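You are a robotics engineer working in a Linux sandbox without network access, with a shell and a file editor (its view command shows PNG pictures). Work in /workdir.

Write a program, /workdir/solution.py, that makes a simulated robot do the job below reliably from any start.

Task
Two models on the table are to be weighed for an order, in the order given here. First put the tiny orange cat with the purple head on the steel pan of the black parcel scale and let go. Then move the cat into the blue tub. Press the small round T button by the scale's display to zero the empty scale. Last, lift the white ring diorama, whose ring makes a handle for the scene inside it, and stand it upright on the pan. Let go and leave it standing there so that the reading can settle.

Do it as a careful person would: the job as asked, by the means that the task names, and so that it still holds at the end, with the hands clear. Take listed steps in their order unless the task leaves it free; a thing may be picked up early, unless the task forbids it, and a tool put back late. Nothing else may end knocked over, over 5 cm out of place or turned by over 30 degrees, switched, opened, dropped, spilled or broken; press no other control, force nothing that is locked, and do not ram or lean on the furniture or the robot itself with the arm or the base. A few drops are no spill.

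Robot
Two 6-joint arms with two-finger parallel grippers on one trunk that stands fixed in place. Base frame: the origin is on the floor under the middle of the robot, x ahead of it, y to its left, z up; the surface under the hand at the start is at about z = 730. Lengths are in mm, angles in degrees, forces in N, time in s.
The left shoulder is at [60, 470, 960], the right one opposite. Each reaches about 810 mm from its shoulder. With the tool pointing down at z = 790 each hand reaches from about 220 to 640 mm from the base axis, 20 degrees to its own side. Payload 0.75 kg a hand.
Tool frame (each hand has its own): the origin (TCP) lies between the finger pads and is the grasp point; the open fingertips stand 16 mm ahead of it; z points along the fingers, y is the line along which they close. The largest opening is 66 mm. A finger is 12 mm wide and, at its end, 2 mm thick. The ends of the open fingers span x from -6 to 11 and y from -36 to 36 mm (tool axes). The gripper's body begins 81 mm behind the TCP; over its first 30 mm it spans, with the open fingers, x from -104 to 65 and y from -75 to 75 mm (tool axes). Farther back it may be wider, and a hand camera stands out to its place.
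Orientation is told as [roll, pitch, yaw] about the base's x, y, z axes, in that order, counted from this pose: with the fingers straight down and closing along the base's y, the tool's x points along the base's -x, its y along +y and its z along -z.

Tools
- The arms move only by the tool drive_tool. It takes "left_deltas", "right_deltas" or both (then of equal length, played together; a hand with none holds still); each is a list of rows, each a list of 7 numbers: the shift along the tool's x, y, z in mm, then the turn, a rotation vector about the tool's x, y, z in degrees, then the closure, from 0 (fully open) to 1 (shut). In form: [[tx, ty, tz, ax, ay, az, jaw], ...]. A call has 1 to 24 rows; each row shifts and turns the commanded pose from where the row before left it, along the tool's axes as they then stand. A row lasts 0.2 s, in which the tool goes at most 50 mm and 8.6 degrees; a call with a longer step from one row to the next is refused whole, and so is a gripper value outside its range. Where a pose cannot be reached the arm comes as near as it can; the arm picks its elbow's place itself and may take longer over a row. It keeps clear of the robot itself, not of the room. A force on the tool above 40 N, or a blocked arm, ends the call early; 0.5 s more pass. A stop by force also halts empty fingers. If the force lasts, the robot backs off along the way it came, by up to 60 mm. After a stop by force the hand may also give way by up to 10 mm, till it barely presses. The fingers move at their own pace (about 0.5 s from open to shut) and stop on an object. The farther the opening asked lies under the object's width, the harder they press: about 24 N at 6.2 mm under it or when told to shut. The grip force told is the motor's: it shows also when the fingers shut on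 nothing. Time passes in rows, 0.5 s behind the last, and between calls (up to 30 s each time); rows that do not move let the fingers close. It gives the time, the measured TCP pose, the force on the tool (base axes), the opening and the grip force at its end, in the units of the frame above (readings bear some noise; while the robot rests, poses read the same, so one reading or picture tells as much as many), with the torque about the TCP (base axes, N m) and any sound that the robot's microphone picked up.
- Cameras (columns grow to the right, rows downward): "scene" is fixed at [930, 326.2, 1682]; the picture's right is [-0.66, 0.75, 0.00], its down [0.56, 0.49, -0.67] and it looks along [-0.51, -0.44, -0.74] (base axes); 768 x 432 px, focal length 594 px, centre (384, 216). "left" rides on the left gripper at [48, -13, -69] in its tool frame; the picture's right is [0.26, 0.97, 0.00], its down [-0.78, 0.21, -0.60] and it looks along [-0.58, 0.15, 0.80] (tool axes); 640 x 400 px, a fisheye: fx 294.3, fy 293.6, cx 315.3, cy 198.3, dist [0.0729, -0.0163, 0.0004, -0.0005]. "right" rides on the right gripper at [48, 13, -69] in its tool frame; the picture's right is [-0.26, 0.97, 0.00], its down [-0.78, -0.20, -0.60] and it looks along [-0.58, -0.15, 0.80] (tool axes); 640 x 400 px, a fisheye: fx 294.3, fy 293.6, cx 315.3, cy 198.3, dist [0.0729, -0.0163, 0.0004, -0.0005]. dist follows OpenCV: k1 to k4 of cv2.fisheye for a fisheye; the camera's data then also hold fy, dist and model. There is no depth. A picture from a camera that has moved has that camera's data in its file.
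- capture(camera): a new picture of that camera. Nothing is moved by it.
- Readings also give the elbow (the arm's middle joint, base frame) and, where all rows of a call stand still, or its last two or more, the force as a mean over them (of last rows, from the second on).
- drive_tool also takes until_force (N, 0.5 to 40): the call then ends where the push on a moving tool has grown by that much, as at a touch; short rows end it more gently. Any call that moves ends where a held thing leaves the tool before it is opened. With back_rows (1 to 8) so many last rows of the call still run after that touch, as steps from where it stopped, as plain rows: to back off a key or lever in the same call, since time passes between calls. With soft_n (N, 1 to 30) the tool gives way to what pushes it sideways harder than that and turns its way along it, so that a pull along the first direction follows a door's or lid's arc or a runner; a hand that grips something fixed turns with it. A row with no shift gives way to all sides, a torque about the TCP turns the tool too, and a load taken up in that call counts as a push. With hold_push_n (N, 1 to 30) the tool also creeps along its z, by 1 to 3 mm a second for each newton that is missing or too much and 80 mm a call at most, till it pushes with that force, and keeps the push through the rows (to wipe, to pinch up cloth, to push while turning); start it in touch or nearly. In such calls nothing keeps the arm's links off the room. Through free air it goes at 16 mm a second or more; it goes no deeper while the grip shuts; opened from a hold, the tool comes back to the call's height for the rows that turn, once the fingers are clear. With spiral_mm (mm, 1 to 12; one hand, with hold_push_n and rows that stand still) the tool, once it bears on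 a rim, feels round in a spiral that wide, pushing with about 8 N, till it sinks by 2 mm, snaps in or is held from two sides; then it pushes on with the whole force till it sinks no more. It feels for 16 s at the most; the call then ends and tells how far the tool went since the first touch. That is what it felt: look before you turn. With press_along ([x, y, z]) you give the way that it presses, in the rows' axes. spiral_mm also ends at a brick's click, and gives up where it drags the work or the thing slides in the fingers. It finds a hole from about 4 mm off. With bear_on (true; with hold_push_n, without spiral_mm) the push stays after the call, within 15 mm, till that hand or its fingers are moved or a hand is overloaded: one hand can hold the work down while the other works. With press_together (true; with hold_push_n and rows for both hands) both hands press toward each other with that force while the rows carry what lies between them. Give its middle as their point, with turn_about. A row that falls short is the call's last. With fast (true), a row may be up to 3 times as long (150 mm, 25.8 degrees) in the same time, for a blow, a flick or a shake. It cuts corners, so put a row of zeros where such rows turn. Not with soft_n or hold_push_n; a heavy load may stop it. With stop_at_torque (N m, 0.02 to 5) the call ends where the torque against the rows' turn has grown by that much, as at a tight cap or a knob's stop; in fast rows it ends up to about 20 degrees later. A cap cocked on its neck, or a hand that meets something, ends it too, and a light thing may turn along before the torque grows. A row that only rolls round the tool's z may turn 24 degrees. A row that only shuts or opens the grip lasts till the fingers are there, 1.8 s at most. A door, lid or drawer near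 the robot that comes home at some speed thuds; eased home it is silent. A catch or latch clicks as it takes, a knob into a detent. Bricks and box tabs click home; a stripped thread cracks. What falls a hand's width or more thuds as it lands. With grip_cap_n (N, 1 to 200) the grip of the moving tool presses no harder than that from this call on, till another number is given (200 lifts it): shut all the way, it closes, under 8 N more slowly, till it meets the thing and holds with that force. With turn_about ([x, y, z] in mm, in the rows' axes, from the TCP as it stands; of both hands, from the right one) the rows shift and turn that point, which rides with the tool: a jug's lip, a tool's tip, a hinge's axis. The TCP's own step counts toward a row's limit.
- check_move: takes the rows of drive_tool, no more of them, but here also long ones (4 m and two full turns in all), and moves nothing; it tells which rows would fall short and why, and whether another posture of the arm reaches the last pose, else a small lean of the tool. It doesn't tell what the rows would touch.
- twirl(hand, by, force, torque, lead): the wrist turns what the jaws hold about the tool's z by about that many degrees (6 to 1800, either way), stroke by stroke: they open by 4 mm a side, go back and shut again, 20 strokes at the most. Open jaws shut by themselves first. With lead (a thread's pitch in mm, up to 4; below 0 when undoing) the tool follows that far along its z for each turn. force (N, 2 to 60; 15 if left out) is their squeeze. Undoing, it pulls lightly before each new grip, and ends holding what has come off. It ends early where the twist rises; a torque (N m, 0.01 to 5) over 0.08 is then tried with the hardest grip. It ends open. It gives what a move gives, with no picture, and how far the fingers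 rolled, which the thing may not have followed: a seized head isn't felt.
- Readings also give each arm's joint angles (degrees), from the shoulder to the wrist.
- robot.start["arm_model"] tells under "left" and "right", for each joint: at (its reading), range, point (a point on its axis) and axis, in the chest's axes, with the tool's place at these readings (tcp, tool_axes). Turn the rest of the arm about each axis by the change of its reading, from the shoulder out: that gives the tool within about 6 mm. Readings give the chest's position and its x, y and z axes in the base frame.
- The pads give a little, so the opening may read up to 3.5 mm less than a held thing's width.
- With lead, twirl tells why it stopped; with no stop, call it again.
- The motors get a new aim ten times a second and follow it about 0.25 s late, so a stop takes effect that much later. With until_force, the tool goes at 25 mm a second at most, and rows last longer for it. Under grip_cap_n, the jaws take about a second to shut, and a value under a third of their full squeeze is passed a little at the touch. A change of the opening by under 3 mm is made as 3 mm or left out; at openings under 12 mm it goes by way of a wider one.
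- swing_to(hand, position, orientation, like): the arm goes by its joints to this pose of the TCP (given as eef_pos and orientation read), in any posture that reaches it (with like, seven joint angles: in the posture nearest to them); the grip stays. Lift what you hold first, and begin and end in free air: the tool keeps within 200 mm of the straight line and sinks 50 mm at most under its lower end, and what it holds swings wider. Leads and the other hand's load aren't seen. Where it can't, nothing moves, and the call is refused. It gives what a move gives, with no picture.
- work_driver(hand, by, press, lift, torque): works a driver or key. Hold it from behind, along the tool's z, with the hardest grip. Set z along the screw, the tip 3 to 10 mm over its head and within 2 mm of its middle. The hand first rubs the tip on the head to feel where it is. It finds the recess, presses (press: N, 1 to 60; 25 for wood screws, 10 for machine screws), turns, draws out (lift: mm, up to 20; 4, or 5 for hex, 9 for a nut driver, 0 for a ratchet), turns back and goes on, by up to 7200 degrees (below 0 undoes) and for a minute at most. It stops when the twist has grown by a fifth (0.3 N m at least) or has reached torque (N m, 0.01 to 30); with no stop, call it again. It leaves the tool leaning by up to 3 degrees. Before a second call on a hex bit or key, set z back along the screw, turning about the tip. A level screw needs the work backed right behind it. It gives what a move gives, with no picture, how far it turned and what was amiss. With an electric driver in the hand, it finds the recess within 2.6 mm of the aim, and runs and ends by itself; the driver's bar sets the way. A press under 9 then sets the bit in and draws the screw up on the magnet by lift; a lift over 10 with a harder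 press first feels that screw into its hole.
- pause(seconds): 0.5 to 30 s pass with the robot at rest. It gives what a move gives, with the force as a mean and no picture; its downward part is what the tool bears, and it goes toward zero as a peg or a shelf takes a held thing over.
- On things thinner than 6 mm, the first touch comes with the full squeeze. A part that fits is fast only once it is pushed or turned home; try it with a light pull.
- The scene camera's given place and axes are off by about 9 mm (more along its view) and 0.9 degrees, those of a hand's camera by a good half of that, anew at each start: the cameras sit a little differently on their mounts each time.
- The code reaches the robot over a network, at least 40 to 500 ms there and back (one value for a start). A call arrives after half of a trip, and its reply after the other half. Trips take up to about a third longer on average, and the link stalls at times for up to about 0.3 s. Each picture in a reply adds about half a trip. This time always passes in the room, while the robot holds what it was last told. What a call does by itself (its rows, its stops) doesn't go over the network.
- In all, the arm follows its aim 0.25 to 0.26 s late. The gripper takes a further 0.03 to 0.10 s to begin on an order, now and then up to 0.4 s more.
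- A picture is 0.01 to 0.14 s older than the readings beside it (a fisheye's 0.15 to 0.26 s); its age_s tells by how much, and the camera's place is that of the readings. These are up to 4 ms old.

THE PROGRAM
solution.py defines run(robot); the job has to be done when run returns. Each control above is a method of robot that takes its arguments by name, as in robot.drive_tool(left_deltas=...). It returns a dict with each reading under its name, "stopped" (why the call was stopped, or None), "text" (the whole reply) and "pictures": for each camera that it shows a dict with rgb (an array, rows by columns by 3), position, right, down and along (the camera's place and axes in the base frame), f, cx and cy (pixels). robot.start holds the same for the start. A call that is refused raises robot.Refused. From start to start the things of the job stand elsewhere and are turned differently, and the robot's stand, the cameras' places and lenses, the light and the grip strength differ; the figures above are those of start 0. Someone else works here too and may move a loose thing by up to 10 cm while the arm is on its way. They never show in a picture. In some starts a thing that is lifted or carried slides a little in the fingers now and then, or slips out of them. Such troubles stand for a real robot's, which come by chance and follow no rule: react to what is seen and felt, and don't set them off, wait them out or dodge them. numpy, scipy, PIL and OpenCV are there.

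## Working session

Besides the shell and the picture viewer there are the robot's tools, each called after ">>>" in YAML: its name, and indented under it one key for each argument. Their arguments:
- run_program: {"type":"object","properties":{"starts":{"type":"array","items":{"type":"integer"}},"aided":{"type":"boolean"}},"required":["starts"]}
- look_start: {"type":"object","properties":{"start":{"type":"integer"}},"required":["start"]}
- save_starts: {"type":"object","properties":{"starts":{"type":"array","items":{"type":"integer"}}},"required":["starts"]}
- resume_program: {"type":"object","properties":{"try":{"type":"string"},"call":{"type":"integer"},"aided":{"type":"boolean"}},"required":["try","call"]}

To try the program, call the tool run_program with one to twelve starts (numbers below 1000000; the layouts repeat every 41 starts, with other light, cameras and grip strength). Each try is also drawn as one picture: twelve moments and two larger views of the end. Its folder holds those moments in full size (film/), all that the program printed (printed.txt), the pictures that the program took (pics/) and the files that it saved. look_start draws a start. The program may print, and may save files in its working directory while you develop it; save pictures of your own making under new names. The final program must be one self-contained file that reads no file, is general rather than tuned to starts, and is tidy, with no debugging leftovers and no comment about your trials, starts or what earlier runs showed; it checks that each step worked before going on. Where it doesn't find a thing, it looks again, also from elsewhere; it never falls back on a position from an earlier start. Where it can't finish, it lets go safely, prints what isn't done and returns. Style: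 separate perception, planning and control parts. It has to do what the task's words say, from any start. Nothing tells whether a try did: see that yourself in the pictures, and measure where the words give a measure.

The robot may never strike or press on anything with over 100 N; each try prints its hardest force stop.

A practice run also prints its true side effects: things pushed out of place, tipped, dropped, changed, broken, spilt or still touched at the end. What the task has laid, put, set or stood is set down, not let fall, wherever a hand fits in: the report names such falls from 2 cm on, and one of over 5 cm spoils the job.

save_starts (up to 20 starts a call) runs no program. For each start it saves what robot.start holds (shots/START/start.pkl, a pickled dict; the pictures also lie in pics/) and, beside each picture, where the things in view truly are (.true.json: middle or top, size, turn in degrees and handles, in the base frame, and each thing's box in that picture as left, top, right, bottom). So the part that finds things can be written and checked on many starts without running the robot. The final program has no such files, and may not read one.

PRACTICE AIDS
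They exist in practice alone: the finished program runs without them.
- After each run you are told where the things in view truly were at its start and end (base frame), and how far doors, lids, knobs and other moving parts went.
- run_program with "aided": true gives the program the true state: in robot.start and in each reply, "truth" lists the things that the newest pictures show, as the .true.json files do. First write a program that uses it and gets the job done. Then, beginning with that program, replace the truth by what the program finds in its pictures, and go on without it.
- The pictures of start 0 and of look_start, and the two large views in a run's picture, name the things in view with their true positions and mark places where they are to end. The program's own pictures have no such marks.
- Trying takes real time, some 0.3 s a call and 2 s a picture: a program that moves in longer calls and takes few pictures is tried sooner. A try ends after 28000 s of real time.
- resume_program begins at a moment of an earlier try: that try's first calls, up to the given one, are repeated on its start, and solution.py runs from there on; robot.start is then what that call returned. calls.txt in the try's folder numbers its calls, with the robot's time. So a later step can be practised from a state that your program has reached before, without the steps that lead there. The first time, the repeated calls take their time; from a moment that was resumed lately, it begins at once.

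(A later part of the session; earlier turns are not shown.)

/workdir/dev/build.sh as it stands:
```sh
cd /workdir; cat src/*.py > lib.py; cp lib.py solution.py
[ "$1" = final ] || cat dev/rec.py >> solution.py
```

```bash
cd /workdir && sed -n 1,290p src/d_planning.py
```

```text
# ======================================================================================
# Planning: bodies and clearance
# ======================================================================================

STAND_FRONT, STAND_BELOW_SHOULDER = 185.0, 125.0


class Spheres(namedtuple("Spheres", "centre radius touching")):
    """A body as spheres. The touching ones are meant to come close to the surface under them."""

    @staticmethod
    def of(centres, radius, touching=False):
        centres = np.reshape(centres, (-1, 3)).astype(float)
        return Spheres(centres, np.full(len(centres), float(radius)), np.full(len(centres), touching))

    @staticmethod
    def join(parts):
        return Spheres(*(np.concatenate(column) for column in zip(*parts)))

    def placed(self, pose):
        return self._replace(centre=pose.apply(self.centre))


def hand_spheres(side, opening):
    parts, camera_y = [], 13 if side == "right" else -13
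    for depth in (1.3, 6, 13, 22, 33, 46, 62):
        radius = (FINGER_TIP_THICKNESS + (FINGER_FLARE_Y[1] - FINGER_FLARE_Y[0]) * depth) / 2
        back, front = (FINGER_TIP_X[i] + FINGER_FLARE_X[i] * depth for i in (0, 1))
        across = opening / 2 + FINGER_FLARE_Y[0] * depth + radius
        centres = grid_of([back + radius, front - radius], [-across, across], [FINGER_TIP_Z - depth])
        parts.append(Spheres.of(centres, radius, touching=depth < 30))
    knuckle = opening / 2 + 20
    return Spheres.join(parts + [
        Spheres.of(grid_of([-14, 14], [-knuckle, knuckle], [-55]), 16),
        Spheres.of(grid_of([-13, 13], [-60, -30, 0, 30, 60], [-80]), 17),
        Spheres.of([[52, camera_y, -76], [36, camera_y, -82]], 15),
        Spheres.of([[-84, -8, -96], [-84, 8, -96], [-50, 0, -104]], 27),
        Spheres.of(grid_of([0], [0], [-110, -135, -160, -185, -210]), 35)])


def ring_spheres():
    band = RING_MIDDLE + (RING_RADIUS - 8) * rot_y(np.arange(-135, 136, 15) * DEG)[..., 2]
    foot = grid_of([-51, -17, 17, 51], [-28, 0, 28], [4])
    return Spheres.join([Spheres.of(band + [0, side * (RING_HALF_WIDTH - 8), 0], 9) for side in (-1, 1)]
                        + [Spheres.of(foot, 4, touching=True)])


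def box_distance(points, half):
    beyond = np.abs(points) - half
    return np.linalg.norm(np.maximum(beyond, 0), axis=-1) + np.minimum(beyond.max(-1), 0)


def ring_distance(points):
    """With some room to spare, since the ring topples easily."""
    radial = np.hypot(points[..., 0], points[..., 2] - RING_MIDDLE[2])
    disc = box_distance(np.stack([radial, points[..., 1]], -1), [RING_RADIUS, RING_HALF_WIDTH + 4])
    return np.minimum(disc, box_distance(points - RING_FOOT_HALF[2] * UP, RING_FOOT_HALF))


def tub_wall_distance(points):
    height = np.clip(points[..., 2:], 0, TUB_HEIGHT)
    half = TUB_HALF - TUB_CORNER - TUB_TAPER * (1 - height / TUB_HEIGHT)
    wall = np.abs(box_distance(points[..., :2], half) - TUB_CORNER + 1.5) - 1.5
    return np.hypot(np.maximum(wall, 0), points[..., 2] - height[..., 0])


def scale_distance(points):
    return box_distance(points - SCALE_HEIGHT / 2 * UP, np.append(SCALE_HALF, SCALE_HEIGHT / 2))


class Room:
    """Everything that a hand has to keep clear of."""

    def __init__(self, things, ground, spheres, floor, stand_top):
        self.frames = {name: pose.inverse() for name, pose in things.items()}
        self.ground, self.spheres, self.floor, self.stand_top = ground, spheres, floor, stand_top

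    def above_surfaces(self, points, touching):
        height = np.where(touching, np.inf, points[:, 2] - self.floor)
        if "scale" in self.frames:
            on_top = touching & (points[:, 2] > TABLE_Z + SCALE_HEIGHT)
            height = np.minimum(height, np.where(on_top, np.inf, scale_distance(self.frames["scale"].apply(points))))
        return height

    def from_obstacles(self, points):
        stand = np.hypot(np.maximum(points[:, 0] - STAND_FRONT, 0), np.maximum(points[:, 2] - self.stand_top, 0))
        gaps = [stand, self.ground.clutter_distance(points)]
        gaps += [distance(self.frames[name].apply(points))
                 for name, distance in (("ring", ring_distance), ("tub", tub_wall_distance)) if name in self.frames]
        gaps += [np.linalg.norm(points - centre, axis=1) - radius for centre, radius, _ in zip(*self.spheres)]
        return np.min(gaps, axis=0)

    def clearance(self, centres, body, may_touch):
        """The least gap of a body, for each set of places of its spheres."""
        points, shape = centres.reshape(-1, 3), centres.shape[:-1]
        touching = np.broadcast_to(body.touching & may_touch, shape).ravel()
        gaps = np.minimum(self.above_surfaces(points, touching), self.from_obstacles(points))
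        return (gaps.reshape(shape) - body.radius).min(-1)


class Mover:
    """One arm with its true joint offsets, its fingers and its load, in a room.
    `shunned` lists the tool's poses at which something went wrong."""

    FOREARM = Spheres.of(grid_of([0], [0], np.arange(0, 290, 36)), 36)

    def __init__(self, side, chain, offsets, room, opening, load, shunned):
        self.side, self.chain, self.offsets, self.room, self.shunned = side, chain, offsets, room, shunned
        self.hand = Spheres.join([hand_spheres(side, opening)] + ([load] if load else []))
        self.body = Spheres.join([self.hand, self.FOREARM])

    def solve(self, tool, bend):
        """Joint readings that bring the tool to these true poses, and their slack."""
        true = self.chain.solve(tool.shifted(-self.offsets.base), bend)
        q = true - self.offsets.joints
        return q, np.minimum(self.chain.slack(q), self.chain.slack(true))

    def tool(self, q):
        return self.chain.tool(q + self.offsets.joints).shifted(self.offsets.base)

    def centres(self, q):
        fore, _, tool = self.chain.links(q + self.offsets.joints)
        return np.concatenate([tool.apply(self.hand.centre), fore.apply(self.FOREARM.centre)], -2) + self.offsets.base

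    def clearance(self, q, may_touch=False):
        return np.concatenate([np.zeros(0)] + [self.room.clearance(self.centres(q[i:i + 1000]), self.body, may_touch)
                                               for i in range(0, len(q), 1000)])


# ======================================================================================
# Planning: paths
# ======================================================================================

TRAVEL_MARGINS = (24.0, 15.0, 8.0)
JOINT_REACHES = np.array([550.0, 550.0, 400.0, 150.0, 200.0, 100.0])


def tool_turn(azimuth, tilt):
    """A tool whose fingers close level and lean from straight down towards the azimuth."""
    return rot_z(azimuth) @ rot_y(-np.asarray(tilt)) @ TOOL_DOWN


def azimuth_and_tilt(rot):
    azimuth = np.arctan2(-rot[..., 0, 1], rot[..., 1, 1])
    ahead = rot[..., 0, 2] * np.cos(azimuth) + rot[..., 1, 2] * np.sin(azimuth)
    return azimuth, np.arctan2(ahead, -rot[..., 2, 2])


def sweep(change):
    """About how far the arm's parts travel for a change of the joints."""
    return np.linalg.norm(change * JOINT_REACHES, axis=-1)


def legs_of(path, longest):
    """A path cut into pieces of about equal length, each without its starting posture."""
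    dense = np.vstack([np.linspace(a, b, int(sweep(b - a) / 10) + 2)[1:] for a, b in zip(path, path[1:])])
    return np.array_split(dense, int(np.ceil(10 * len(dense) / longest)))


def way_points(mover, start, goal, count, steady, rng):
    """Random postures around the way from start to goal. Steady ones keep the tool's tilt."""
    share = rng.uniform(-0.25, 1.25, (count, 1)).clip(0, 1)
    between = mover.tool(start + share * (goal - start))
    ends = mover.tool(np.array([start, goal]))
    azimuth, tilt = azimuth_and_tilt(between.rot)[0], azimuth_and_tilt(ends.rot)[1]
    tilt = tilt[0] + share[:, 0] * (tilt[1] - tilt[0])
    wander = rng.uniform(0, 1, count)
    azimuth = azimuth + wander * rng.normal(0, 35 * DEG, count)
    if not steady:
        tilt = tilt + wander * rng.normal(0, 20 * DEG, count)
    pos = ends.pos[0] + share * (ends.pos[1] - ends.pos[0])
    pos[:, :2] += wander[:, None] * rng.normal(0, 90, (count, 2))
    pos[:, 2] += rng.uniform(0, 1, count) * np.maximum(TABLE_Z + 330 - pos[:, 2], 60)
    q, slack = mover.solve(Pose(tool_turn(azimuth, tilt), pos), rng.choice(np.sign([start[4], goal[4]]), count))
    return q[(slack > 0) & (q[:, 2] > min(start[2], goal[2], 35 * DEG) - 3 * DEG)]


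def find_path(mover, start, goal, rng, upright=None, over_table=False):
    """Postures from start to goal whose straight joint moves stay clear, or None.
    `upright` is a direction in the tool's frame that has to stay vertical."""
    ends = np.array([start, goal])
    end_gaps = mover.clearance(ends)

    def free(q, margin):
        near_ends = np.maximum(end_gaps, 0)[:, None] - 1.5 + 0.12 * sweep(q - ends[:, None])
        good = mover.clearance(q) >= np.minimum(margin, near_ends.min(0))
        if upright is not None:
            good &= mover.tool(q).rot[:, 2] @ upright > np.cos(9 * DEG)
        return good

    for margin in TRAVEL_MARGINS:
        nodes = way_points(mover, start, goal, 900, upright is not None, rng)
        nodes = np.vstack([ends, nodes[free(nodes, margin)][:160]])
        length = sweep(nodes[:, None] - nodes) + 40
        if over_table:
            outside = mover.room.ground.beyond_table(mover.tool(nodes).pos).clip(0, 40)
            length *= 1 + (outside[:, None] + outside) / 20
        checked = set()
        while len(checked) < 350:
            cost, before = dijkstra(length, indices=1, return_predecessors=True)
            if not np.isfinite(cost[0]):
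                break
            route = [0]
            while route[-1] != 1:
                route.append(before[route[-1]])
            for a, b in zip(route, route[1:]):
                if (a, b) not in checked:
                    checked.add((a, b))
                    steps = int(sweep(nodes[b] - nodes[a]) / 12) + 3
                    if not free(np.linspace(nodes[a], nodes[b], steps), margin).all():
                        length[a, b] = length[b, a] = 0
                        break
            else:
                return nodes[route]
    return None


# ======================================================================================
# Planning: where and how to take a thing and to set it down
# ======================================================================================

HOVER = 50.0
FEELING_STEP, OVERTRAVEL = 3.0, 16.0
LEAST_CLEARANCE = 5.0
FINGER_MIDDLE_X = 3.8
AZIMUTHS = np.arange(-180, 180, 10) * DEG

# One way to take hold of a thing. hold(tilts) gives the tool's poses in the frame of the anchor.
Handling = namedtuple("Handling", "thing anchor hold tilts body opening widths lift keep_upright cost")
Spots = namedtuple("Spots", "place cost")
# `relay` holds the spots on the table that the thing is bound for, if it doesn't go straight to its goal.
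Transfer = namedtuple("Transfer", "handling side source goal cost relay")


class Stops(namedtuple("Stops", "spot place tilt q cost")):
    """Ways to hold a thing at a place (x, y, z, azimuth of the tool), with the arm's posture."""

    def pick(self, index):
        return Stops(*(column[index] for column in self))


def belly_hold(tilt):
    """The belly between the pads, as low as the finger tips may go."""
    turn, in_tool = tool_turn(0.0, tilt), np.array([FINGER_MIDDLE_X, 0, FINGER_TIP_Z - 6])
    corners = grid_of(FINGER_TIP_X, [0], [FINGER_TIP_Z]) - in_tool
    lowest = (turn[..., 2, :] @ corners.T).min(-1)
    return Pose(turn, (4.0 - lowest)[..., None] * UP - turn @ in_tool)


def head_hold(tilt):
    """The head between the pads: the cat hangs lower, so the hand needn't go as deep into the tub."""
    turn, in_tool = tool_turn(0.0, tilt), np.array([FINGER_MIDDLE_X, 0, FINGER_TIP_Z - 9])
    return Pose(turn, (CAT_HEAD_HEIGHT - 1) * UP - turn @ in_tool)


def ring_hold(tilt):
    """The top of the band between the pads, across its width."""
    turn, in_tool = tool_turn(0.0, tilt), np.array([FINGER_MIDDLE_X - 1, 0, 0])
    return Pose(turn, RING_MIDDLE + (RING_RADIUS - RING_WALL / 2) * UP - turn @ in_tool)


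def button_hold(tilt):
    """The middle of the shut finger tips on the button."""
    turn = tool_turn(0.0, tilt)
    return Pose(turn, -turn @ np.array([np.mean(FINGER_TIP_X), 0, FINGER_TIP_Z]))


BY_BELLY = Handling("cat", "cat", belly_hold, np.arange(-30, 51, 5) * DEG, Spheres.of([0, 0, 12], 12, touching=True),
                    opening=48.0, widths=(6.0, 30.0), lift=50.0, keep_upright=False, cost=0.0)
BY_HEAD = BY_BELLY._replace(anchor="head", hold=head_hold, body=Spheres.of([0, 0, 15], 15, touching=True), cost=10.0)
BY_BAND = Handling("ring", "ring", ring_hold, np.arange(-55, 66, 5) * DEG, ring_spheres(),
                   opening=FULL_OPENING, widths=(36.0, 52.0), lift=32.0, keep_upright=True, cost=0.0)
WITH_TIPS = Handling("scale", "scale", button_hold, np.arange(-20, 21, 10) * DEG, Spheres.of([0, 0, 4], 4, touching=True),
                     opening=FULL_OPENING, widths=None, lift=HOVER, keep_upright=False, cost=0.0)


def spots_around(frame, offsets, azimuths, cost):
    """Places (x, y, z, azimuth): each offset in a thing's frame with each azimuth."""
    points = np.repeat(frame.apply(offsets), len(azimuths), 0)
    return Spots(np.column_stack([points, np.tile(azimuths, len(offsets))]), np.repeat(cost, len(azimuths)))


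def pan_spots_for_cat(scale):
    offsets = grid_of(np.arange(-40, 41, 20), np.arange(-42, 43, 14), [0])
    return spots_around(scale, PAN_MIDDLE + offsets, AZIMUTHS, (offsets ** 2).sum(1) / 28 ** 2)


def pan_spots_for_ring(scale):
```

```bash
cd /workdir && sed -n 291,560p src/d_planning.py
```

```text
    offsets = grid_of([-8, 0, 8], [-14, -7, 0, 7, 14], [0])
    spots = spots_around(scale, PAN_MIDDLE + offsets, AZIMUTHS, (offsets ** 2).sum(1) / 8 ** 2)
    foot = (scale.inverse() @ standing(spots.place)).apply(grid_of([-1, 1], [-1, 1], [0]) * RING_FOOT_HALF)
    inside = (np.abs(foot - PAN_MIDDLE)[..., :2] < PAN_HALF - 3).all((1, 2))
    return Spots(spots.place[inside], spots.cost[inside])


def tub_spots(tub):
    """On the tub's floor or, where the hand doesn't fit that deep, as little above it as can be."""
    offsets = grid_of(np.arange(-54, 55, 18), np.arange(-88, 89, 22), [0, 7, 13, 19, 26, 33])
    cost = 0.9 * offsets[:, 2] + 3 * np.maximum(offsets[:, 2] - 19, 0) + (offsets[:, :2] ** 2).sum(1) / 60 ** 2
    return spots_around(tub, offsets + TUB_FLOOR * UP, AZIMUTHS, cost)


def posture_cost(q, slack):
    """Twisted wrists, joints near their limits and a straight wrist cost something. So does a
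    stretched arm, in which the joints' friction reads as a large force."""
    twist = (q[:, 3] / (70 * DEG)) ** 2 + (q[:, 5] / (130 * DEG)) ** 2
    shortfalls = [3 - slack / (2 * DEG), 2 - np.abs(q[:, 4]) / (12 * DEG),
                  (46 * DEG - q[:, 2]) / (5 * DEG), (35 * DEG - q[:, 2]) / (1.5 * DEG)]
    return twist + (np.maximum(shortfalls, 0) ** 2).sum(0)


def rate_stops(mover, handling, spots, tilts, along_fingers):
    """The ways in which a hand can hold a thing at the spots and rise from there, best first.
    With `along_fingers` it also has room to come in that way."""
    fits = mover.room.clearance(standing(spots.place).apply(handling.body.centre), handling.body, may_touch=True)
    index, tilt, bend = grid_of(np.flatnonzero(fits > LEAST_CLEARANCE), tilts, [-1, 1]).T
    index = index.astype(int)
    tool = standing(spots.place[index]) @ handling.hold(tilt)
    q, slack = mover.solve(tool, bend)
    cost, strain = spots.cost[index] + (tilt / (22 * DEG)) ** 2, posture_cost(q, slack)
    for bad in mover.shunned:
        cost += 15 * np.exp(-((tool.pos - bad.pos) ** 2).sum(1) / 50 ** 2 - ((tool.rot - bad.rot) ** 2).sum((1, 2)) / 0.3)
    alive = np.argsort(np.where(slack > 0, cost + strain, np.inf))[:min((slack > 0).sum(), 30000)]
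    legs = [tool.shifted(share * handling.lift * UP) for share in (0, 0.5, 1)]
    legs += [tool.backed(share * HOVER) for share in (0.5, 1) if along_fingers]
    gap = fits[index]
    for leg in legs:
        there, slack = mover.solve(leg.pick(alive), bend[alive])
        gap[alive] = np.minimum(gap[alive], mover.clearance(there, may_touch=True))
        strain[alive] = np.maximum(strain[alive], posture_cost(there, slack))
        alive = alive[(gap[alive] > LEAST_CLEARANCE) & (slack > 0) & (np.abs(there - q[alive]).max(1) < 30 * DEG)]
    cost += strain + 0.12 * np.maximum(20 - gap, 0) ** 2
    alive = alive[np.argsort(cost[alive])]
    return Stops(index[alive], spots.place[index[alive]], tilt[alive], q[alive], cost[alive])


def plan_transfers(mover, handling, sources, goals, relay):
    """For each tilt the best way for one arm to take a thing from its source to a goal."""
    taken = rate_stops(mover, handling, sources, handling.tilts, along_fingers=True)
    set_down = rate_stops(mover, handling, goals, np.unique(taken.tilt), along_fingers=False)
    plans = []
    for tilt in np.unique(set_down.tilt):
        a, b = (np.flatnonzero(stops.tilt == tilt)[:200] for stops in (taken, set_down))
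        total = taken.cost[a, None] + set_down.cost[b] + sweep(taken.q[a, None] - set_down.q[b]) / 150
        i, j = np.unravel_index(total.argmin(), total.shape)
        plans.append(Transfer(handling, mover.side, taken.pick(a[i]), set_down.pick(b[j]), total.min() + handling.cost, relay))
    return plans


def relay_spots(movers, handling, spots, goals):
    """The spots from which some arm can bring the thing on to a goal, with the cost of that."""
    onward = np.full(len(spots.cost), np.inf)
    for mover in movers:
        set_down = rate_stops(mover, handling, goals, handling.tilts, along_fingers=False)
        tilts, first = np.unique(set_down.tilt, return_index=True)
        taken = rate_stops(mover, handling, spots, tilts, along_fingers=True)
        np.minimum.at(onward, taken.spot, taken.cost + set_down.cost[first][np.searchsorted(tilts, taken.tilt)])
    alike = onward.reshape(-1, 2, len(AZIMUTHS) // 2)
    onward = np.broadcast_to(alike.min(1 if handling.keep_upright else (1, 2), keepdims=True), alike.shape).ravel()
    return Spots(spots.place[np.isfinite(onward)], onward[np.isfinite(onward)])


# ======================================================================================
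# Planning: with what is known at the moment
# ======================================================================================

TALLEST_THING = 205.0
RELAY_COST, AWKWARD_COST = 15.0, 30.0

# A tool pose in the frame of a thing (None: the base), so that it follows what is learnt of that thing.
Aim = namedtuple("Aim", "side anchor tool bend")
Grip = namedtuple("Grip", "aim load")


class Load:
    """A thing in a hand, with its pose and shape in the tool's frame."""

    def __init__(self, handling, side, tilt, relay=None):
        self.handling, self.name, self.side, self.tilt, self.relay = handling, handling.thing, side, tilt, relay
        self.in_tool = handling.hold(np.array(tilt)).inverse()
        self.body = handling.body.placed(self.in_tool)
        self.outline = self.in_tool.apply(HULLS[self.name])


class Planner:
    def __init__(self, sight, arms):
        self.sight, self.arms, self.rng = sight, arms, np.random.default_rng(0)
        self.floor, self.shunned = TABLE_Z + TALLEST_THING, {side: [] for side in SIDES}

    def trust_map(self):
        """Until now the hands kept above everything that might stand on the table."""
        self.floor = TABLE_Z

    def shun(self, aim):
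        self.shunned[aim.side].append(self._frame(aim.anchor) @ aim.tool)

    def mover(self, side, opening, load=None, without=(), with_other_arm=False):
        sight, spheres = self.sight, [Spheres.of([], 0)]
        things = {name: pose for name, pose in sight.places().items() if name not in without and not (load and name == load.name)}
        if "cat" in things:
            spheres.append(Spheres.of(sight.belief["cat"], 12))
        if with_other_arm:
            other, = set(SIDES) - {side}
            idle = self.mover(other, FULL_OPENING)
            bulky = idle.body.radius > 12
            spheres.append(Spheres(idle.centres(self.arms[other].q)[bulky], idle.body.radius[bulky] + 15,
                                   idle.body.touching[bulky]))
        chain = self.arms[side].chain
        ground = sight.ground if self.floor > TABLE_Z else sight.mapped_ground()
        room = Room(things, ground, Spheres.join(spheres), self.floor, chain.shoulder[2] - STAND_BELOW_SHOULDER)
        return Mover(side, chain, sight.belief.offsets(side), room, opening, load and load.body, self.shunned[side])

    def _frame(self, anchor):
        return self.sight.pose(anchor) if anchor else standing([0, 0, 0, 0])

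    def aim(self, side, anchor, handling, stop):
        tool = standing(stop.place) @ handling.hold(np.array(stop.tilt))
        return Aim(side, anchor, self._frame(anchor).inverse() @ tool, np.sign(stop.q[4]))

    def aim_here(self, side):
        q, offsets = self.arms[side].q, self.sight.belief.offsets(side)
        tool = self.arms[side].chain.tool(q + offsets.joints).shifted(offsets.base)
        return Aim(side, None, tool, np.sign(q[4] + offsets.joints[4]))

    def posture(self, aim, up=0.0, back=0.0):
        tool, offsets = (self._frame(aim.anchor) @ aim.tool).backed(back), self.sight.belief.offsets(aim.side)
        return self.arms[aim.side].chain.solve(tool.shifted(up * UP - offsets.base), aim.bend) - offsets.joints

    def rest_posture(self, side):
        chain = self.arms[side].chain
        return chain.solve(Pose(tool_turn(0.0, 15 * DEG), chain.shoulder * [1, 0.96, 1] + [280, 0, 70]), 1)

    def path(self, side, goal, load=None, start=None):
        arm = self.arms[side]
        mover = self.mover(side, arm.opening, load, with_other_arm=start is None)
        upright = load.in_tool.rot @ UP if load and load.handling.keep_upright else None
        return find_path(mover, arm.q if start is None else start, goal, self.rng, upright, over_table=bool(load))

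    def way_out(self, side, load=None):
        """A short move that gives a hand more room if it is close to something, else None."""
        arm, here = self.arms[side], self.aim_here(side)
        mover = self.mover(side, arm.opening, load)
        if mover.clearance(arm.q[None])[0] > TRAVEL_MARGINS[-1]:
            return None
        ways = [np.linspace(arm.q, self.posture(here, up, back), 6)[1:] for up, back in ((45, 0), (25, 25), (0, 45))]
        return max(ways, key=lambda way: mover.clearance(way).clip(None, 20).sum() - sweep(way[-1] - arm.q) / 20)

    def view(self, side, target, distances, count=5000):
        """A posture from which a hand's camera sees a point from a new side, with the table all round it."""
        rng, mount, arm = self.rng, self.sight.belief.mount(side), self.arms[side]
        mover = self.mover(side, FULL_OPENING, with_other_arm=True)
        turn = tool_turn(rng.uniform(-np.pi, np.pi, count), rng.uniform(-25, 45, count) * DEG)
        line = (turn @ mount.rot @ unit(rng.uniform([-0.4, -0.4, 1], [0.4, -0.1, 1], (count, 3)))[..., None])[..., 0]
        eye = target - line * rng.uniform(*distances, (count, 1))
        q, slack = mover.solve(Pose(turn, eye - turn @ mount.pos), 1)
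        alive = np.flatnonzero(slack > 0)
        alive = alive[mover.clearance(q[alive]) > TRAVEL_MARGINS[0]]
        if not alive.size:
            return None
        q, slack, turn, line, eye = q[alive], slack[alive], turn[alive], line[alive], eye[alive]
        on_the_way = np.linspace(target - 45 * line, eye, 30)
        blocked = mover.room.from_obstacles(on_the_way.reshape(-1, 3)).reshape(30, -1).min(0) < 4
        rays = Pose(turn @ mount.rot, 0 * eye).apply(unit(grid_of([-0.6, 0, 0.6], [-0.4, 0, 0.4], [1])))
        ground = eye[:, None] + rays * (eye[:, None, 2:] - TABLE_Z) / np.maximum(-rays[..., 2:], 1e-3)
        earlier = unit(target - np.reshape(self.sight.eyes[side], (-1, 3)))
        sameness = np.exp((line @ earlier.T - 1) / (22 * DEG) ** 2).sum(1)
        cost = (posture_cost(q, slack) + sweep(q - arm.q) / 400 + 20 * blocked + 6 * sameness
                + 4 * (1 - in_work_area(ground).mean(1)) + np.linalg.norm(eye - target, axis=1) / 150)
        return q[cost.argmin()]

    def table_spots(self):
        """Places on the table where a thing may be put down in between."""
        points = grid_of(np.arange(250, 661, 30), np.arange(-250, 251, 30), [TABLE_Z])
        points = points[(self.sight.ground.beyond_table(points) < -25) & (self.sight.level(points) == TABLE_Z)]
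        return spots_around(self._frame(None), points, AZIMUTHS, np.zeros(len(points)))

    def pick_up(self, name, goals):
        """The best grip with which to bring a thing to one of the goals, or None."""
        return self._first_with_path(self._ways_to_bring(name, goals, [name]))

    def ring_bars_the_way(self, name, goals):
        return name != "ring" and bool(self._ways_to_bring(name, goals, [name, "ring"]))

    def pick_up_ring_to_put_aside(self, goals):
        """The best grip with which to take the ring out of the way, still in reach of its goals, or None."""
        movers = [self.mover(side, BY_BAND.opening, without=["ring"]) for side in SIDES]
        spots = relay_spots(movers, BY_BAND, self.table_spots(), goals)
        crowding = sum(np.exp(-(np.linalg.norm(spots.place[:, :3] - pose.pos, axis=1) / 190) ** 2)
                       for pose in self.sight.places().values())
        spots = spots._replace(cost=spots.cost + 100 * crowding)
        return self._first_with_path(self._transfers(movers, BY_BAND, spots, spots))

    def _ways_to_bring(self, name, goals, without):
        """Where no hand can do it with ease, the thing may first go to a spot where it can be taken in another way."""
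        handlings = [BY_BAND] if name == "ring" else [BY_BELLY, BY_HEAD] if self.sight.cat_is_upright() else [BY_BELLY]
        movers = [self.mover(side, handlings[0].opening, without=without) for side in SIDES]
        plans = [plan for handling in handlings for plan in self._transfers(movers, handling, goals, None)]
        if min((plan.cost for plan in plans), default=np.inf) > AWKWARD_COST:
            for handling in handlings:
                relay = relay_spots(movers, handling, self.table_spots(), goals)
                plans += self._transfers(movers, handling, relay._replace(cost=relay.cost + RELAY_COST), relay)
        return plans

    def _transfers(self, movers, handling, goals, relay):
        pose = self.sight.pose(handling.anchor)
        azimuths = pose.yaw + np.array([0, np.pi])
        if handling.thing == "cat":
            lengthwise = np.add.outer(azimuths, np.arange(-20, 21, 10) * DEG).ravel()
            azimuths = AZIMUTHS if self.sight.cat_is_upright() else lengthwise
        sources = spots_around(pose, np.zeros((1, 3)), azimuths, [0])
        return [plan for mover in movers for plan in plan_transfers(mover, handling, sources, goals, relay)]

    def _first_with_path(self, plans):
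        for handling, side, source, goal, _, relay in sorted(plans, key=lambda plan: plan.cost)[:8]:
            aims = [self.aim(side, handling.anchor, handling, stop) for stop in (source, goal)]
            start, end = (self.posture(aim, up=handling.lift) for aim in aims)
            load = Load(handling, side, source.tilt, relay)
            if self.path(side, end, load, start) is not None:
                return Grip(aims[0], load)
        return None

    def set_down(self, load, anchor, spots):
        """The aim at which to let go of a load and the path to above it, or None."""
        handling = load.handling
        mover = self.mover(load.side, handling.opening, without=[load.name])
        stops = rate_stops(mover, handling, spots, [load.tilt], along_fingers=False)
        ranking = np.argsort(stops.cost + sweep(stops.q - self.arms[load.side].q) / 150)
        for stop in map(stops.pick, ranking[:4]):
            aim = self.aim(load.side, anchor, handling, stop)
            path = self.path(load.side, self.posture(aim, up=handling.lift), load)
            if path is not None:
                return aim, path
        return None

    def descent(self, load, aim, start):
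        """Postures straight down from `start` mm over an aim: until the load would be well inside the
        surface under it, or as far as the hand has room."""
        foot = (self._frame(aim.anchor) @ aim.tool @ load.in_tool).pos
        height = foot[2] - self.sight.level(foot)
        ups = np.arange(start, -height - OVERTRAVEL, -FEELING_STEP)
        postures = np.array([self.posture(aim, up=up) for up in ups])
        gaps = self.mover(load.side, load.handling.opening, load).clearance(postures, may_touch=True)
        tight = np.flatnonzero((gaps < LEAST_CLEARANCE / 2) & (ups < -1) & (ups > 1 - height))
        return postures[:tight[0]] if tight.size else postures

    def press(self):
        """The aim at which a hand's shut fingers touch the button, or None."""
        spots = spots_around(self.sight.pose("scale"), BUTTON_TOP[None], AZIMUTHS, [0])
        options = [(side, rate_stops(self.mover(side, FULL_OPENING), WITH_TIPS, spots, WITH_TIPS.tilts, True))
                   for side in SIDES]
        options = [(side, stops.pick(0)) for side, stops in options if stops.cost.size]
        if not options:
            return None
        side, stop = min(options, key=lambda option: option[1].cost + (option[1].tilt / (6 * DEG)) ** 2)
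        return self.aim(side, "scale", WITH_TIPS, stop)
```

```bash
cd /workdir && cat src/e_control.py src/f_job.py
```

```text
# ======================================================================================
# Control
# ======================================================================================

class Setback(Exception):
    """Something didn't work out, though another try may."""


class Displaced(Setback):
    """A thing is no longer where the plan had it."""


FREE_PACE, LOADED_PACE, CAREFUL_PACE = 45.0, 26.0, 10.0


class Arm:
    """Drives one arm along joint paths. Friction leaves each joint short of its command, by a lag that
    depends on the way it last moved. The arm learns these lags and leads its commands by them."""

    FIRST_LAGS = np.array([[-0.15, 0.2, -0.4, -0.4, -0.3, -0.4], [0.15, 2.2, 0.5, 0.4, 0.4, 0.4]]) * DEG
    LARGEST_LAGS = np.array([1.0, 4.5, 2.5, 2.5, 2.5, 2.5]) * DEG
    LAG_GAIN = 15.0
    PACE_WEIGHTS = np.array([600.0, 600.0, 500.0, 330.0, 330.0, 330.0])
    ROWS_A_CALL, ROW_SHIFT, ROW_TURN = 24, 45.0, 8 * DEG
    HELD_UP = 4.0

    def __init__(self, robot, side, chain):
        self.robot, self.side, self.chain = robot, side, chain
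        self.lags, self.command, self.closure, self.clicks = self.FIRST_LAGS.copy(), None, 0.0, 0
        self._read(robot.start)

    def _read(self, reply):
        self.reply, self.opening = reply, reply[self.side + "_grip_width"]
        self.clicks += "click" in str(reply.get("heard"))
        self.q = self.chain.angles(reply[self.side + "_joint angles"])
        if abs(self.q[4]) > self.chain.WRIST_BEND[0]:
            self.q += wrap(self.chain.solve(tool_reading(reply, self.side), np.sign(self.q[4])) - self.q)

    def _lag_scale(self, q):
        """The shoulder's lag grows with the arm's reach."""
        reach = np.linalg.norm((self.chain.links(q)[1].pos - self.chain.shoulder)[:2])
        return np.array([1, max(reach / 380, 0.6), 1, 1, 1, 1])

    def _drive(self, rows, **options):
        for start in range(0, len(rows), self.ROWS_A_CALL):
            self._read(self.robot.drive_tool(**{self.side + "_deltas": rows[start:start + self.ROWS_A_CALL]}, **options))
            if self.reply["stopped"]:
                self.command = None
                raise Setback(self.reply["stopped"])

    def _still(self, count):
        return [[0.0] * 6 + [self.closure]] * count

    def _take_command(self):
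        """Rows are steps from the commanded pose; where that isn't known, this sets it to where the arm is."""
        command = self.q - self.lags.mean(0) * self._lag_scale(self.q)
        tool = self.chain.tool(command)
        orientation = Rotation.from_matrix(tool.rot @ TOOL_DOWN).as_euler("xyz", degrees=True)
        try:
            self._read(self.robot.swing_to(hand=self.side, position=tool.pos.tolist(), orientation=orientation.tolist(),
                                           like=self.reply[self.side + "_joint angles"]))
        except self.robot.Refused:
            command = self.q
        self.command = command

    def _rows_to(self, command):
        step = self.chain.tool(self.command).inverse() @ self.chain.tool(command)
        turn = vector_of_rot(step.rot)
        if np.linalg.norm(step.pos) > self.ROW_SHIFT or np.linalg.norm(turn) > self.ROW_TURN:
            return self._rows_to((self.command + command) / 2) + self._rows_to(command)
        self.command = command
        return [[*step.pos.tolist(), *(turn / DEG).tolist(), self.closure]]

    def follow(self, path, pace):
        """Moves through the postures, gently at both ends, at up to `pace` mm a row."""
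        if self.command is None:
            self._take_command()
        path = np.vstack([self.q, path])
        along = np.append(0, np.cumsum(np.linalg.norm(np.diff(path, axis=0) * self.PACE_WEIGHTS, axis=1)))
        share = np.linspace(0, 1, int(1.6 * along[-1] / pace) + 2)
        eased = along[-1] * (share - 0.6 * np.sin(2 * np.pi * share) / (2 * np.pi))
        postures = np.transpose([np.interp(eased, along, joint) for joint in path.T])
        lag, rows = (self.q - self.command) / self._lag_scale(self.q), []
        for before, q in zip(postures, postures[1:]):
            lag = np.clip(np.clip(lag, *self.lags) - self.LAG_GAIN * (q - before), *self.lags)
            rows += self._rows_to(q - lag * self._lag_scale(q))
        self._drive(rows + self._still(3))
        if np.linalg.norm(self.chain.tool(self.q).pos - self.chain.tool(path[-1]).pos) > 40:
            self.command = None
            raise Setback("the arm fell short of its path")
        self._learn(lag)

    def _learn(self, intended):
        actual = np.clip((self.q - self.command) / self._lag_scale(self.q), -self.LARGEST_LAGS, self.LARGEST_LAGS)
        self.lags = np.where(self.lags == intended, actual, self.lags)
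        self.lags = np.array([np.minimum(self.lags[0], actual), np.maximum(self.lags[1], actual)])

    def miss(self, q):
        error = self.chain.tool(q).inverse() @ self.chain.tool(self.q)
        return np.hypot(np.linalg.norm(error.pos), 60 * np.linalg.norm(vector_of_rot(error.rot)))

    def settle(self, q, tolerance):
        """Corrects the joints that are noticeably off until the tool is near enough to a posture.
        Sticking joints jump, so the tolerance grows with each correction."""
        for allowance in tolerance + 0.35 * np.arange(8):
            if self.miss(q) < allowance:
                return
            self.follow(np.where(np.abs(q - self.q) * JOINT_REACHES > 0.35, q, self.q), CAREFUL_PACE)

    def lower(self, postures):
        """Goes down step by step until something holds the hand up, then takes the pressure off."""
        self.follow(postures[0], CAREFUL_PACE)
        lag, least = postures[0] - self.command, self._height_over(postures[0])
        for q in postures[1:]:
            self._drive(self._rows_to(q - lag) + self._still(2))
            least = min(least, self._height_over(q))
            if self._height_over(q) - least > self.HELD_UP:
                relieved = q + (postures[0] - postures[1]) * 0.8 * (self._height_over(q) - least) / FEELING_STEP
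                self._drive(self._rows_to(relieved - lag) + self._still(1))
                return

    def _height_over(self, q):
        return self.chain.tool(self.q).pos[2] - self.chain.tool(q).pos[2]

    def grip(self, opening, rows=1):
        """Takes the fingers to an opening in so many steps; at 0 they squeeze whatever is between them."""
        closure = 1 - opening / FULL_OPENING
        if closure != self.closure:
            steps = np.linspace(1 - self.opening / FULL_OPENING, closure, rows + 1)[1:].clip(0, 1)
            self.closure = closure
            self._drive([[0.0] * 6 + [step] for step in steps.tolist()] + self._still(2))

    def push(self, force):
        """Presses along the fingers for a moment, then draws back."""
        self.command = None
        self._drive(self._still(10), hold_push_n=force)
        self._drive([[0.0, 0.0, -10.0, 0.0, 0.0, 0.0, self.closure]] * 5 + self._still(2))


# ======================================================================================
# The job
# ======================================================================================

# A thing is to be brought to one of the spots on a support; it is there if it stands within `half` of `middle`.
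Errand = namedtuple("Errand", "thing support spots middle half")
CAT_TO_PAN = Errand("cat", "scale", pan_spots_for_cat, PAN_MIDDLE[:2], PAN_HALF - 14)
CAT_TO_TUB = Errand("cat", "tub", tub_spots, (0, 0), TUB_HALF - 6)
RING_TO_PAN = Errand("ring", "scale", pan_spots_for_ring, PAN_MIDDLE[:2], (18, 24))

TRIES = 14
LOOK_EVERY = 200.0
HARDEST_PRESS = 27.0
FAR_VIEW, NEAR_VIEW = (280.0, 520.0), (190.0, 420.0)
AIM_HEIGHTS = {"scale": SCALE_HEIGHT, "ring": RING_MIDDLE[2], "tub": TUB_HEIGHT / 2, "cat": CAT_HEIGHT / 2}


class Unfinished(Exception):
    """A step can't be done."""


class Job:
    def __init__(self, robot):
        start, self.robot = robot.start, robot
        chains = {side: Chain(start["arm_model"][side], np.array(start["chest position"])) for side in SIDES}
        self.arms = {side: Arm(robot, side, chains[side]) for side in SIDES}
        pictures = {camera: self._picture(camera, start) for camera in ("scene", *SIDES)}
        self.sight = Sight(chains, {side: tool_reading(start, side).inverse() @ pictures[side].read_pose for side in SIDES})
        self.planner = Planner(self.sight, self.arms)
        self.load, self.aim, self.ring_was_put_aside = None, None, False
        for picture in pictures.values():
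            self.sight.digest(picture)

    # ---- looking

    def _picture(self, camera, reply):
        arm = self.arms.get(camera)
        return Picture(camera, reply["pictures"][camera], arm and arm.q, arm and arm.opening)

    def look(self, camera):
        return self.sight.digest(self._picture(camera, self.robot.capture(camera=camera)), self.load)

    def watch(self, side, name, places):
        """Tells whether a thing is in sight from here. Plans made for the given places end if any has changed."""
        seen = name in self.look(side) or name in self.look("scene")
        moved = self.sight.moved_since(places)
        if moved:
            raise Displaced("the %s is not where it was" % moved[0])
        return seen

    def look_from_elsewhere(self, side, name, distances, stray=0.0):
        """Takes a picture from a new side, of a thing or, while that isn't known, of some part of the table."""
        rng = self.planner.rng
        if self.sight.knows(name):
            target = self.sight.pose(name).pos + AIM_HEIGHTS[name] * UP + np.append(rng.normal(0, stray, 2), 0)
        else:
            target = np.append(rng.uniform(WORK_AREA[0] + 120, WORK_AREA[1] - 120), TABLE_Z)
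        self.make_way_for(side)
        self.arms[side].grip(FULL_OPENING)
        q = self.planner.view(side, target, distances)
        path = None if q is None else self.planner.path(side, q)
        if path is None:
            return []
        self.arms[side].follow(path[1:], FREE_PACE)
        return self.look(side)

    def survey(self):
        """Finds the things, and learns each arm's errors and what else stands on the table."""
        rounds = {"right": ["scale", "ring", "tub", "scale"], "left": ["cat", "ring", "cat", "scale", "cat"]}
        for side, names in rounds.items():
            for count, name in enumerate(names * 2):
                sightings = sum(cameras.count(side) for cameras in self.sight.sightings.values())
                if count < len(names) or sightings < 7 or not self.sight.finger_fits[side]:
                    self.persist(lambda: self.look_from_elsewhere(side, name, FAR_VIEW) is not None)
        self.planner.trust_map()

    def search(self, name, cameras, looks):
        """Looks from new sides until one of the cameras has seen a thing where it now is; tells whether it has."""
        for count in range(looks):
            if set(self.sight.sightings[name]) & set(cameras):
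                break
            nearest = self.sight.knows(name) and self.sight.pose(name).pos[1] < 0
            side = SIDES[(nearest + count // 2) % 2]
            if name not in self.look_from_elsewhere(side, name, NEAR_VIEW, stray=25 * max(count - 1, 0)):
                self.look("scene")
        return bool(set(self.sight.sightings[name]) & set(cameras))

    def find(self, name):
        """Makes sure that a hand's camera has seen a thing, first around its last place and then anywhere."""
        if not self.search(name, SIDES, 8):
            if not self.sight.sightings[name]:
                self.sight.forget(name)
            if not self.search(name, SIDES, 8):
                raise Unfinished("the %s can't be found" % name)

    def has_arrived(self, errand):
        """The tub's walls may hide the cat; then it counts that it was let go in there and shows nowhere else."""
        def is_there():
            return self.sight.knows(errand.thing) and self.sight.lies_within(
                self.sight.pose(errand.thing).pos, errand.support, errand.half, errand.middle)
        if is_there() and not self.search(errand.thing, ("scene", *SIDES), 6) and errand.support != "tub":
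            self.find(errand.thing)
        return is_there()

    # ---- moving

    def travel(self, side, path, name, places):
        """Follows a path and keeps an eye on a thing; tells whether that is in sight at the end."""
        if path is None:
            raise Setback("no clear path was found")
        for leg in legs_of(path, LOOK_EVERY):
            self.arms[side].follow(leg, LOADED_PACE if self.load else FREE_PACE)
            self.check_load()
            seen = self.watch(side, name, places)
        return seen

    def get_clear(self, side):
        way = self.planner.way_out(side, self.load if self.load and self.load.side == side else None)
        if way is not None:
            self.arms[side].follow(way, CAREFUL_PACE)

    def rest(self, side):
        arm, q = self.arms[side], self.planner.rest_posture(side)
        if arm.miss(q) > 40:
            path = self.planner.path(side, q)
            if path is None:
                raise Setback("the %s arm has no clear path to its rest" % side)
            arm.follow(path[1:], FREE_PACE)

    def make_way_for(self, side):
        self.rest(*set(SIDES) - {side})

    def close_in(self, aim, handling):
        """Brings an empty hand over its aim and then up to it, correcting by what it sees."""
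        arm, planner, places = self.arms[aim.side], self.planner, self.sight.places()
        self.aim = aim
        self.make_way_for(aim.side)
        arm.grip(handling.opening)
        if not self.travel(aim.side, planner.path(aim.side, planner.posture(aim, back=HOVER)), handling.thing, places):
            self.sight.sightings[handling.thing] = []
            raise Setback("the %s is not in sight from above it" % handling.thing)
        arm.settle(planner.posture(aim, back=HOVER), 3.0)
        arm.settle(planner.posture(aim, back=22), 2.0)
        self.watch(aim.side, handling.thing, places)

    # ---- handling

    def check_load(self):
        if self.load:
            least, most = self.load.handling.widths
            if not least < self.arms[self.load.side].opening < most:
                raise Setback("the %s is not between the fingers" % self.load.name)

    def choose_grip(self, errand):
        """A grip on the errand's thing or, if the ring bars the way to that, on the ring."""
        goals = errand.spots(self.sight.pose(errand.support))
        grip = self.planner.pick_up(errand.thing, goals)
        if grip is None and not self.ring_was_put_aside and self.planner.ring_bars_the_way(errand.thing, goals):
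            self.find("ring")
            grip = self.planner.pick_up_ring_to_put_aside(RING_TO_PAN.spots(self.sight.pose("scale")))
        if grip is None:
            self.sight.sightings[errand.thing] = []
            raise Setback("no grip on the %s was found" % errand.thing)
        return grip

    def take(self, grip):
        aim, load = grip
        planner, arm = self.planner, self.arms[aim.side]
        self.close_in(aim, load.handling)
        arm.settle(planner.posture(aim, back=6), 2.0)
        arm.settle(planner.posture(aim), 1.2)
        lifted = planner.posture(aim, up=load.handling.lift)
        self.load = load
        arm.grip(0, rows=8)
        self.check_load()
        self.aim = None
        arm.follow(lifted, CAREFUL_PACE)
        self.check_load()

    def put(self, errand):
        """Sets the load down where it is bound for or, failing that, on a free part of the table."""
        load, planner, places = self.load, self.planner, self.sight.places()
        options = [(None, load.relay)] if load.relay else []
        if errand and errand.thing == load.name:
            options.append((errand.support, errand.spots(self.sight.pose(errand.support))))
        options.append((None, planner.table_spots()))
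        plan = next(filter(None, (planner.set_down(load, *option) for option in options)), None)
        if plan is None:
            raise Setback("no place for the %s was found" % load.name)
        self.aim, path = plan
        self.travel(load.side, path, self.aim.anchor or "scale", places)
        self.arms[load.side].settle(planner.posture(self.aim, up=load.handling.lift), 3.0)
        self.let_go(planner.descent(load, self.aim, 18))

    def let_go(self, descent):
        """Lowers the load by feel, opens the fingers and rises from it."""
        handling, arm = self.load.handling, self.arms[self.load.side]
        arm.lower(descent)
        self.check_load()
        here = self.planner.aim_here(arm.side)
        self.drop_from_mind(here)
        arm.grip(handling.opening, rows=5)
        arm.follow(self.planner.posture(here, up=handling.lift), CAREFUL_PACE)
        self.look(arm.side)

    def drop_from_mind(self, here):
        """Notes that the load has left the hand, and that it should be found under it."""
        load, self.load = self.load, None
        pose = here.tool @ load.in_tool
        self.sight.expect(load.name, standing([*pose.pos[:2], self.sight.level(pose.pos), pose.yaw]))

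    def recover(self):
        try:
            self.check_load()
        except Setback:
            arm = self.arms[self.load.side]
            opening = self.load.handling.opening
            self.drop_from_mind(self.planner.aim_here(arm.side))
            arm.grip(opening)
        for side in SIDES:
            self.get_clear(side)

    def persist(self, attempt, tries=TRIES):
        """Repeats an attempt until it reports success, getting clear after each setback."""
        trouble = None
        for _ in range(tries):
            try:
                if trouble:
                    self.recover()
                trouble = self.aim = None
                if attempt():
                    return
            except (Setback, self.robot.Refused) as setback:
                trouble = setback
                if self.aim and not isinstance(setback, Displaced):
                    self.planner.shun(self.aim)
                print("Trying again:", setback)
        raise Unfinished(str(trouble or "it didn't come out right"))

    # ---- steps

    def bring(self, errand):
        def attempt():
            if self.load is None:
                self.find(errand.support)
                if self.has_arrived(errand):
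                    return True
                self.find(errand.thing)
                self.take(self.choose_grip(errand))
                self.ring_was_put_aside |= self.load.name != errand.thing
            self.put(errand)
            return False
        self.persist(attempt)
        self.robot.pause(seconds=2.0)

    def zero_scale(self):
        def attempt():
            self.find("scale")
            aim = self.planner.press()
            if aim is None:
                raise Setback("the button is out of reach")
            arm = self.arms[aim.side]
            self.close_in(aim, WITH_TIPS)
            arm.grip(0)
            arm.settle(self.planner.posture(aim, back=14), 1.5)
            clicks = arm.clicks
            arm.lower([self.planner.posture(aim, back=back) for back in np.arange(6, -OVERTRAVEL, -FEELING_STEP)])
            if arm.clicks == clicks:
                arm.push(HARDEST_PRESS)
            arm.follow(self.planner.posture(aim, back=HOVER), CAREFUL_PACE)
            arm.grip(FULL_OPENING)
            if arm.clicks == clicks:
                raise Setback("the button didn't click")
            return True
        self.persist(attempt)

    def withdraw(self):
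        """Sets down what a hand still holds and takes both hands away from the table."""
        def attempt():
            if self.load:
                self.put(None)
            for side in SIDES:
                self.get_clear(side)
                self.rest(side)
            return True
        try:
            self.persist(attempt, tries=4)
        except Unfinished:
            if self.load:
                self.let_go(self.planner.descent(self.load, self.planner.aim_here(self.load.side), 0))
            raise


def run(robot):
    job = Job(robot)
    steps = [("look the table over", job.survey),
             ("put the cat on the pan", lambda: job.bring(CAT_TO_PAN)),
             ("move the cat into the tub", lambda: job.bring(CAT_TO_TUB)),
             ("zero the scale", job.zero_scale),
             ("stand the ring on the pan", lambda: job.bring(RING_TO_PAN))]
    try:
        while steps:
            steps[0][1]()
            steps.pop(0)
    except Unfinished as trouble:
        print("Not done (%s): %s." % (trouble, "; ".join(words for words, _ in steps)))
    try:
        job.withdraw()
    except (Unfinished, Setback, robot.Refused) as trouble:
        print("The hands could not be taken away (%s)." % trouble)
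```

```bash
cd /workdir && sh dev/build.sh && export OMP_NUM_THREADS=1 && (timeout 500 python3 dev/k9.py 011_start35:214 2>&1 | tail -15) & (cd /workdir; export OMP_NUM_THREADS=1; sleep 2; timeout 500 python3 dev/p3.py 10 11 17 30 33 2>&1 | tail -40); wait; cat /workdir/dev/rec.py; cat /workdir/dev/p3.py
```

```text
10 | C r t 20 e 44 | H r t 30 e 41 h13 | R r t-25 e 45 20s
11 | C l t 45 e 48 | H r t 30 e 37 h16 | R r t-45 e 38 15s
17 | H r t 35 e 34 | H r t 30 e 37 h16 | R l t 25 e 46 > [370. -40.] R r t  5 e 47 31s
30 | C r t 20 e 37 | H r t 30 e 34 h13 | R r t 15 e 46 13s
33 | C l t  5 e 80 > [370. 110.] C r t 35 e 49 | H r t 30 e 36 h16 | R r t 35 e 45 29s


# ---- development recorder
import pickle, time, traceback, functools
np.set_printoptions(precision=1, suppress=True, linewidth=220)
_LOG, _NOTES, _T0, _NOW = [], [], time.time(), dict(t=0, n=0, truth={})
def note(*a):
    _NOTES.append("[%d t%.0f] " % (_NOW["n"], _NOW["t"]) + " ".join(map(str, a)))
def _pack(r):
    r = dict(r)
    if r.get("pictures"):
        r["pictures"] = {c: dict(p, rgb=cv2.imencode(".png", np.asarray(p["rgb"]))[1]) for c, p in r["pictures"].items()}
    return r
class _Rec:
    def __init__(s, robot):
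        s._r, s.start, s.Refused = robot, robot.start, robot.Refused
        _LOG.append(("start", {}, _pack(robot.start)))
    def __getattr__(s, name):
        def call(**kw):
            _NOW["n"] += 1
            try:
                r = getattr(s._r, name)(**kw)
            except s.Refused as e:
                _LOG.append((name, kw, str(e))); note("REFUSED", name, e); raise
            _LOG.append((name, kw, _pack(r))); _NOW["t"] = r.get("time_s", _NOW["t"])
            if r.get("stopped"): note("STOPPED", r["stopped"])
            for line in r["text"].splitlines():
                if "sound" in line or "hear" in line: note("SOUND", line)
            if name == "capture": _NOW["truth"] = {t["name"]: t for t in reversed(r.get("truth") or [])}
            return r
        return call
_NAMES = dict(scale="parcel scale", ring="ring diorama", tub="sorting tub", cat="model cat")
def _trace(cls, name, after):
    f = getattr(cls, name)
    @functools.wraps(f)
    def g(s, *a, **k):
        t = time.time()
        try: r = f(s, *a, **k)
        except Setback as e:
            note("setback in", name, e); raise
        note(name, after(s, r, *a, **k), "(%.1fs)" % (time.time() - t) if cls is Planner else "")
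        return r
    setattr(cls, name, g)
def _seen(s, r, pic, held=None):
    out = pic.camera + " ff%d" % s.finger_fits.get(pic.camera, 0)
    for n in r:
        t = _NOW["truth"].get(_NAMES[n]); p = s.pose(n)
        out += " %s%s" % (n, "*" if len(s.sightings[n]) == 1 else "")
        out += str(p.pos[:2] - t["centre"][:2]) if t else str(p.pos[:2].round())
        if n == "cat": out += "" if s.cat_is_upright() else "LYING"
    return out
def _az(pl, aim):
    t = pl._frame(aim.anchor) @ aim.tool
    return "%s pos %s az/tilt %s q %s" % (aim.side, t.pos, np.array(azimuth_and_tilt(t.rot)) / DEG, pl.posture(aim) / DEG)
_trace(Sight, "digest", _seen)
_trace(Arm, "follow", lambda s, r, path, pace: "%s pace %d err %s F %s elbow %.0f w %.1f" % (s.side, pace, s.chain.tool(s.q).pos - s.chain.tool(np.atleast_2d(path)[-1]).pos, np.array(s.reply[s.side + "_wrist_force"]).round(), s.q[2] / DEG, s.opening))
_trace(Arm, "lower", lambda s, r, p: "%d steps, at %.1f of first, %.1f over last" % (len(p), _ho(s, p[0]), _ho(s, p[-1])))
_trace(Arm, "grip", lambda s, r, o, rows=1: "%s %d -> %.1f" % (s.side, o, s.opening))
for _n in ("pick_up", "pick_up_ring_to_put_aside"): _trace(Planner, _n, lambda s, r, *a: r and r[1].handling.anchor + " " + _az(s, r[0]) + (" RELAY" if r[1].relay else ""))
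_trace(Planner, "set_down", lambda s, r, *a: r and _az(s, r[0]) + " nodes %d" % len(r[1]))
_trace(Planner, "press", lambda s, r: r and _az(s, r))
_trace(Planner, "view", lambda s, r, side, t, d: "%s %s -> %s" % (side, t, None if r is None else r / DEG))
_trace(Planner, "path", lambda s, r, side, *a: "%s %s" % (side, "NONE" if r is None else len(r)))
_run = run
def run(robot):
    try:
        _run(_Rec(robot))
    except Exception:
        print(traceback.format_exc()[-1500:])
    finally:
        print("calls %d, pictures %d, t %.0f, real %.0f" % (_NOW["n"], sum(c[0] == "capture" for c in _LOG), _NOW["t"], time.time() - _T0))
        if not getattr(robot, "__dict__", {}).get("replay"):
            pickle.dump(_LOG, open("log.pkl", "wb")); open("notes.txt", "w").write("\n".join(_NOTES) + "\n")
_ho = Arm._height_over
def _height_over(s, q):
    r = _ho(s, q)
    if _NOW.get("ho") != _NOW["n"]: _NOW["ho"] = _NOW["n"]; note("   feel over %.1f z %.1f Fz %.1f" % (r, s.chain.tool(s.q).pos[2], s.reply[s.side + "_wrist_force"][2]))
    return r
Arm._height_over = _height_over
# the planner on true layouts
import sys,pickle,time;sys.path[:0]=['dev','.']
from p1 import *
class A:
    def __init__(s,h): s.chain=CH[h];s.opening=66;s.q=None
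def make(s):
    P,g=setup(s);S=Sight(CH,{h:tool_reading(st,h).inverse()@Picture(h,st['pictures'][h]).read_pose for h in SIDES});S.ground=g
    for k in('scale','ring','tub'): S.expect(k,standing(P[k]))
    S.expect('cat',standing(P['cat']));arms={h:A(h) for h in SIDES};pl=Planner(S,arms);pl.trust_map()
    for h in SIDES: arms[h].q=pl.rest_posture(h)
    return S,pl,arms
if __name__=='__main__':
  for s in (map(int,sys.argv[1:]) if sys.argv[1:] else range(41)):
    S,pl,arms=make(s);out='%2d'%s;t0=time.time()
    for e in(CAT_TO_PAN,CAT_TO_TUB,RING_TO_PAN):
        out+=' |'
        for leg in range(4):
            for h in SIDES: arms[h].q=pl.rest_posture(h);arms[h].opening=48 if e.thing=='cat' else 66
            r=pl.pick_up(e.thing,e.spots(S.pose(e.support)))
            if r is None and pl.ring_bars_the_way(e.thing,e.spots(S.pose(e.support))): r=pl.pick_up_ring_to_put_aside(pan_spots_for_ring(S.pose('scale'))) or r
            if r is None: out+=' NOGRIP';break
            aim,load=r;H=load.handling;a=arms[aim.side];out+=' '+H.anchor[0].upper()
            if pl.path(aim.side,pl.posture(aim,back=HOVER)) is None: out+=' NOAPPROACH'
            a.q=pl.posture(aim,up=H.lift);el=a.q[2];a.opening=21 if load.name=='cat' else 44
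            r=pl.set_down(load,None,load.relay) if load.relay else pl.set_down(load,e.support,e.spots(S.pose(e.support)))
            if r is None: out+=' NOPLACE';break
            aim,path=r;D=pl.descent(load,aim,18);f=(a.chain.tool(D[-1])@load.in_tool).pos;h=f[2]-S.level(f);out+=' %s t%3.0f e%3.0f'%(aim.side[0],load.tilt/DEG,min(el,path[-1][2])/DEG)+(' h%2.0f'%h if e is CAT_TO_TUB else '')
            p=pl._frame(aim.anchor)@aim.tool@H.hold(np.array(load.tilt)).inverse();S.expect(load.name,standing([*p.pos[:2],S.level(p.pos),p.yaw]))
            if not load.relay: break
            out+=' > %s'%p.pos[:2]
    print(out,'%.0fs'%(time.time()-t0),flush=True)
```

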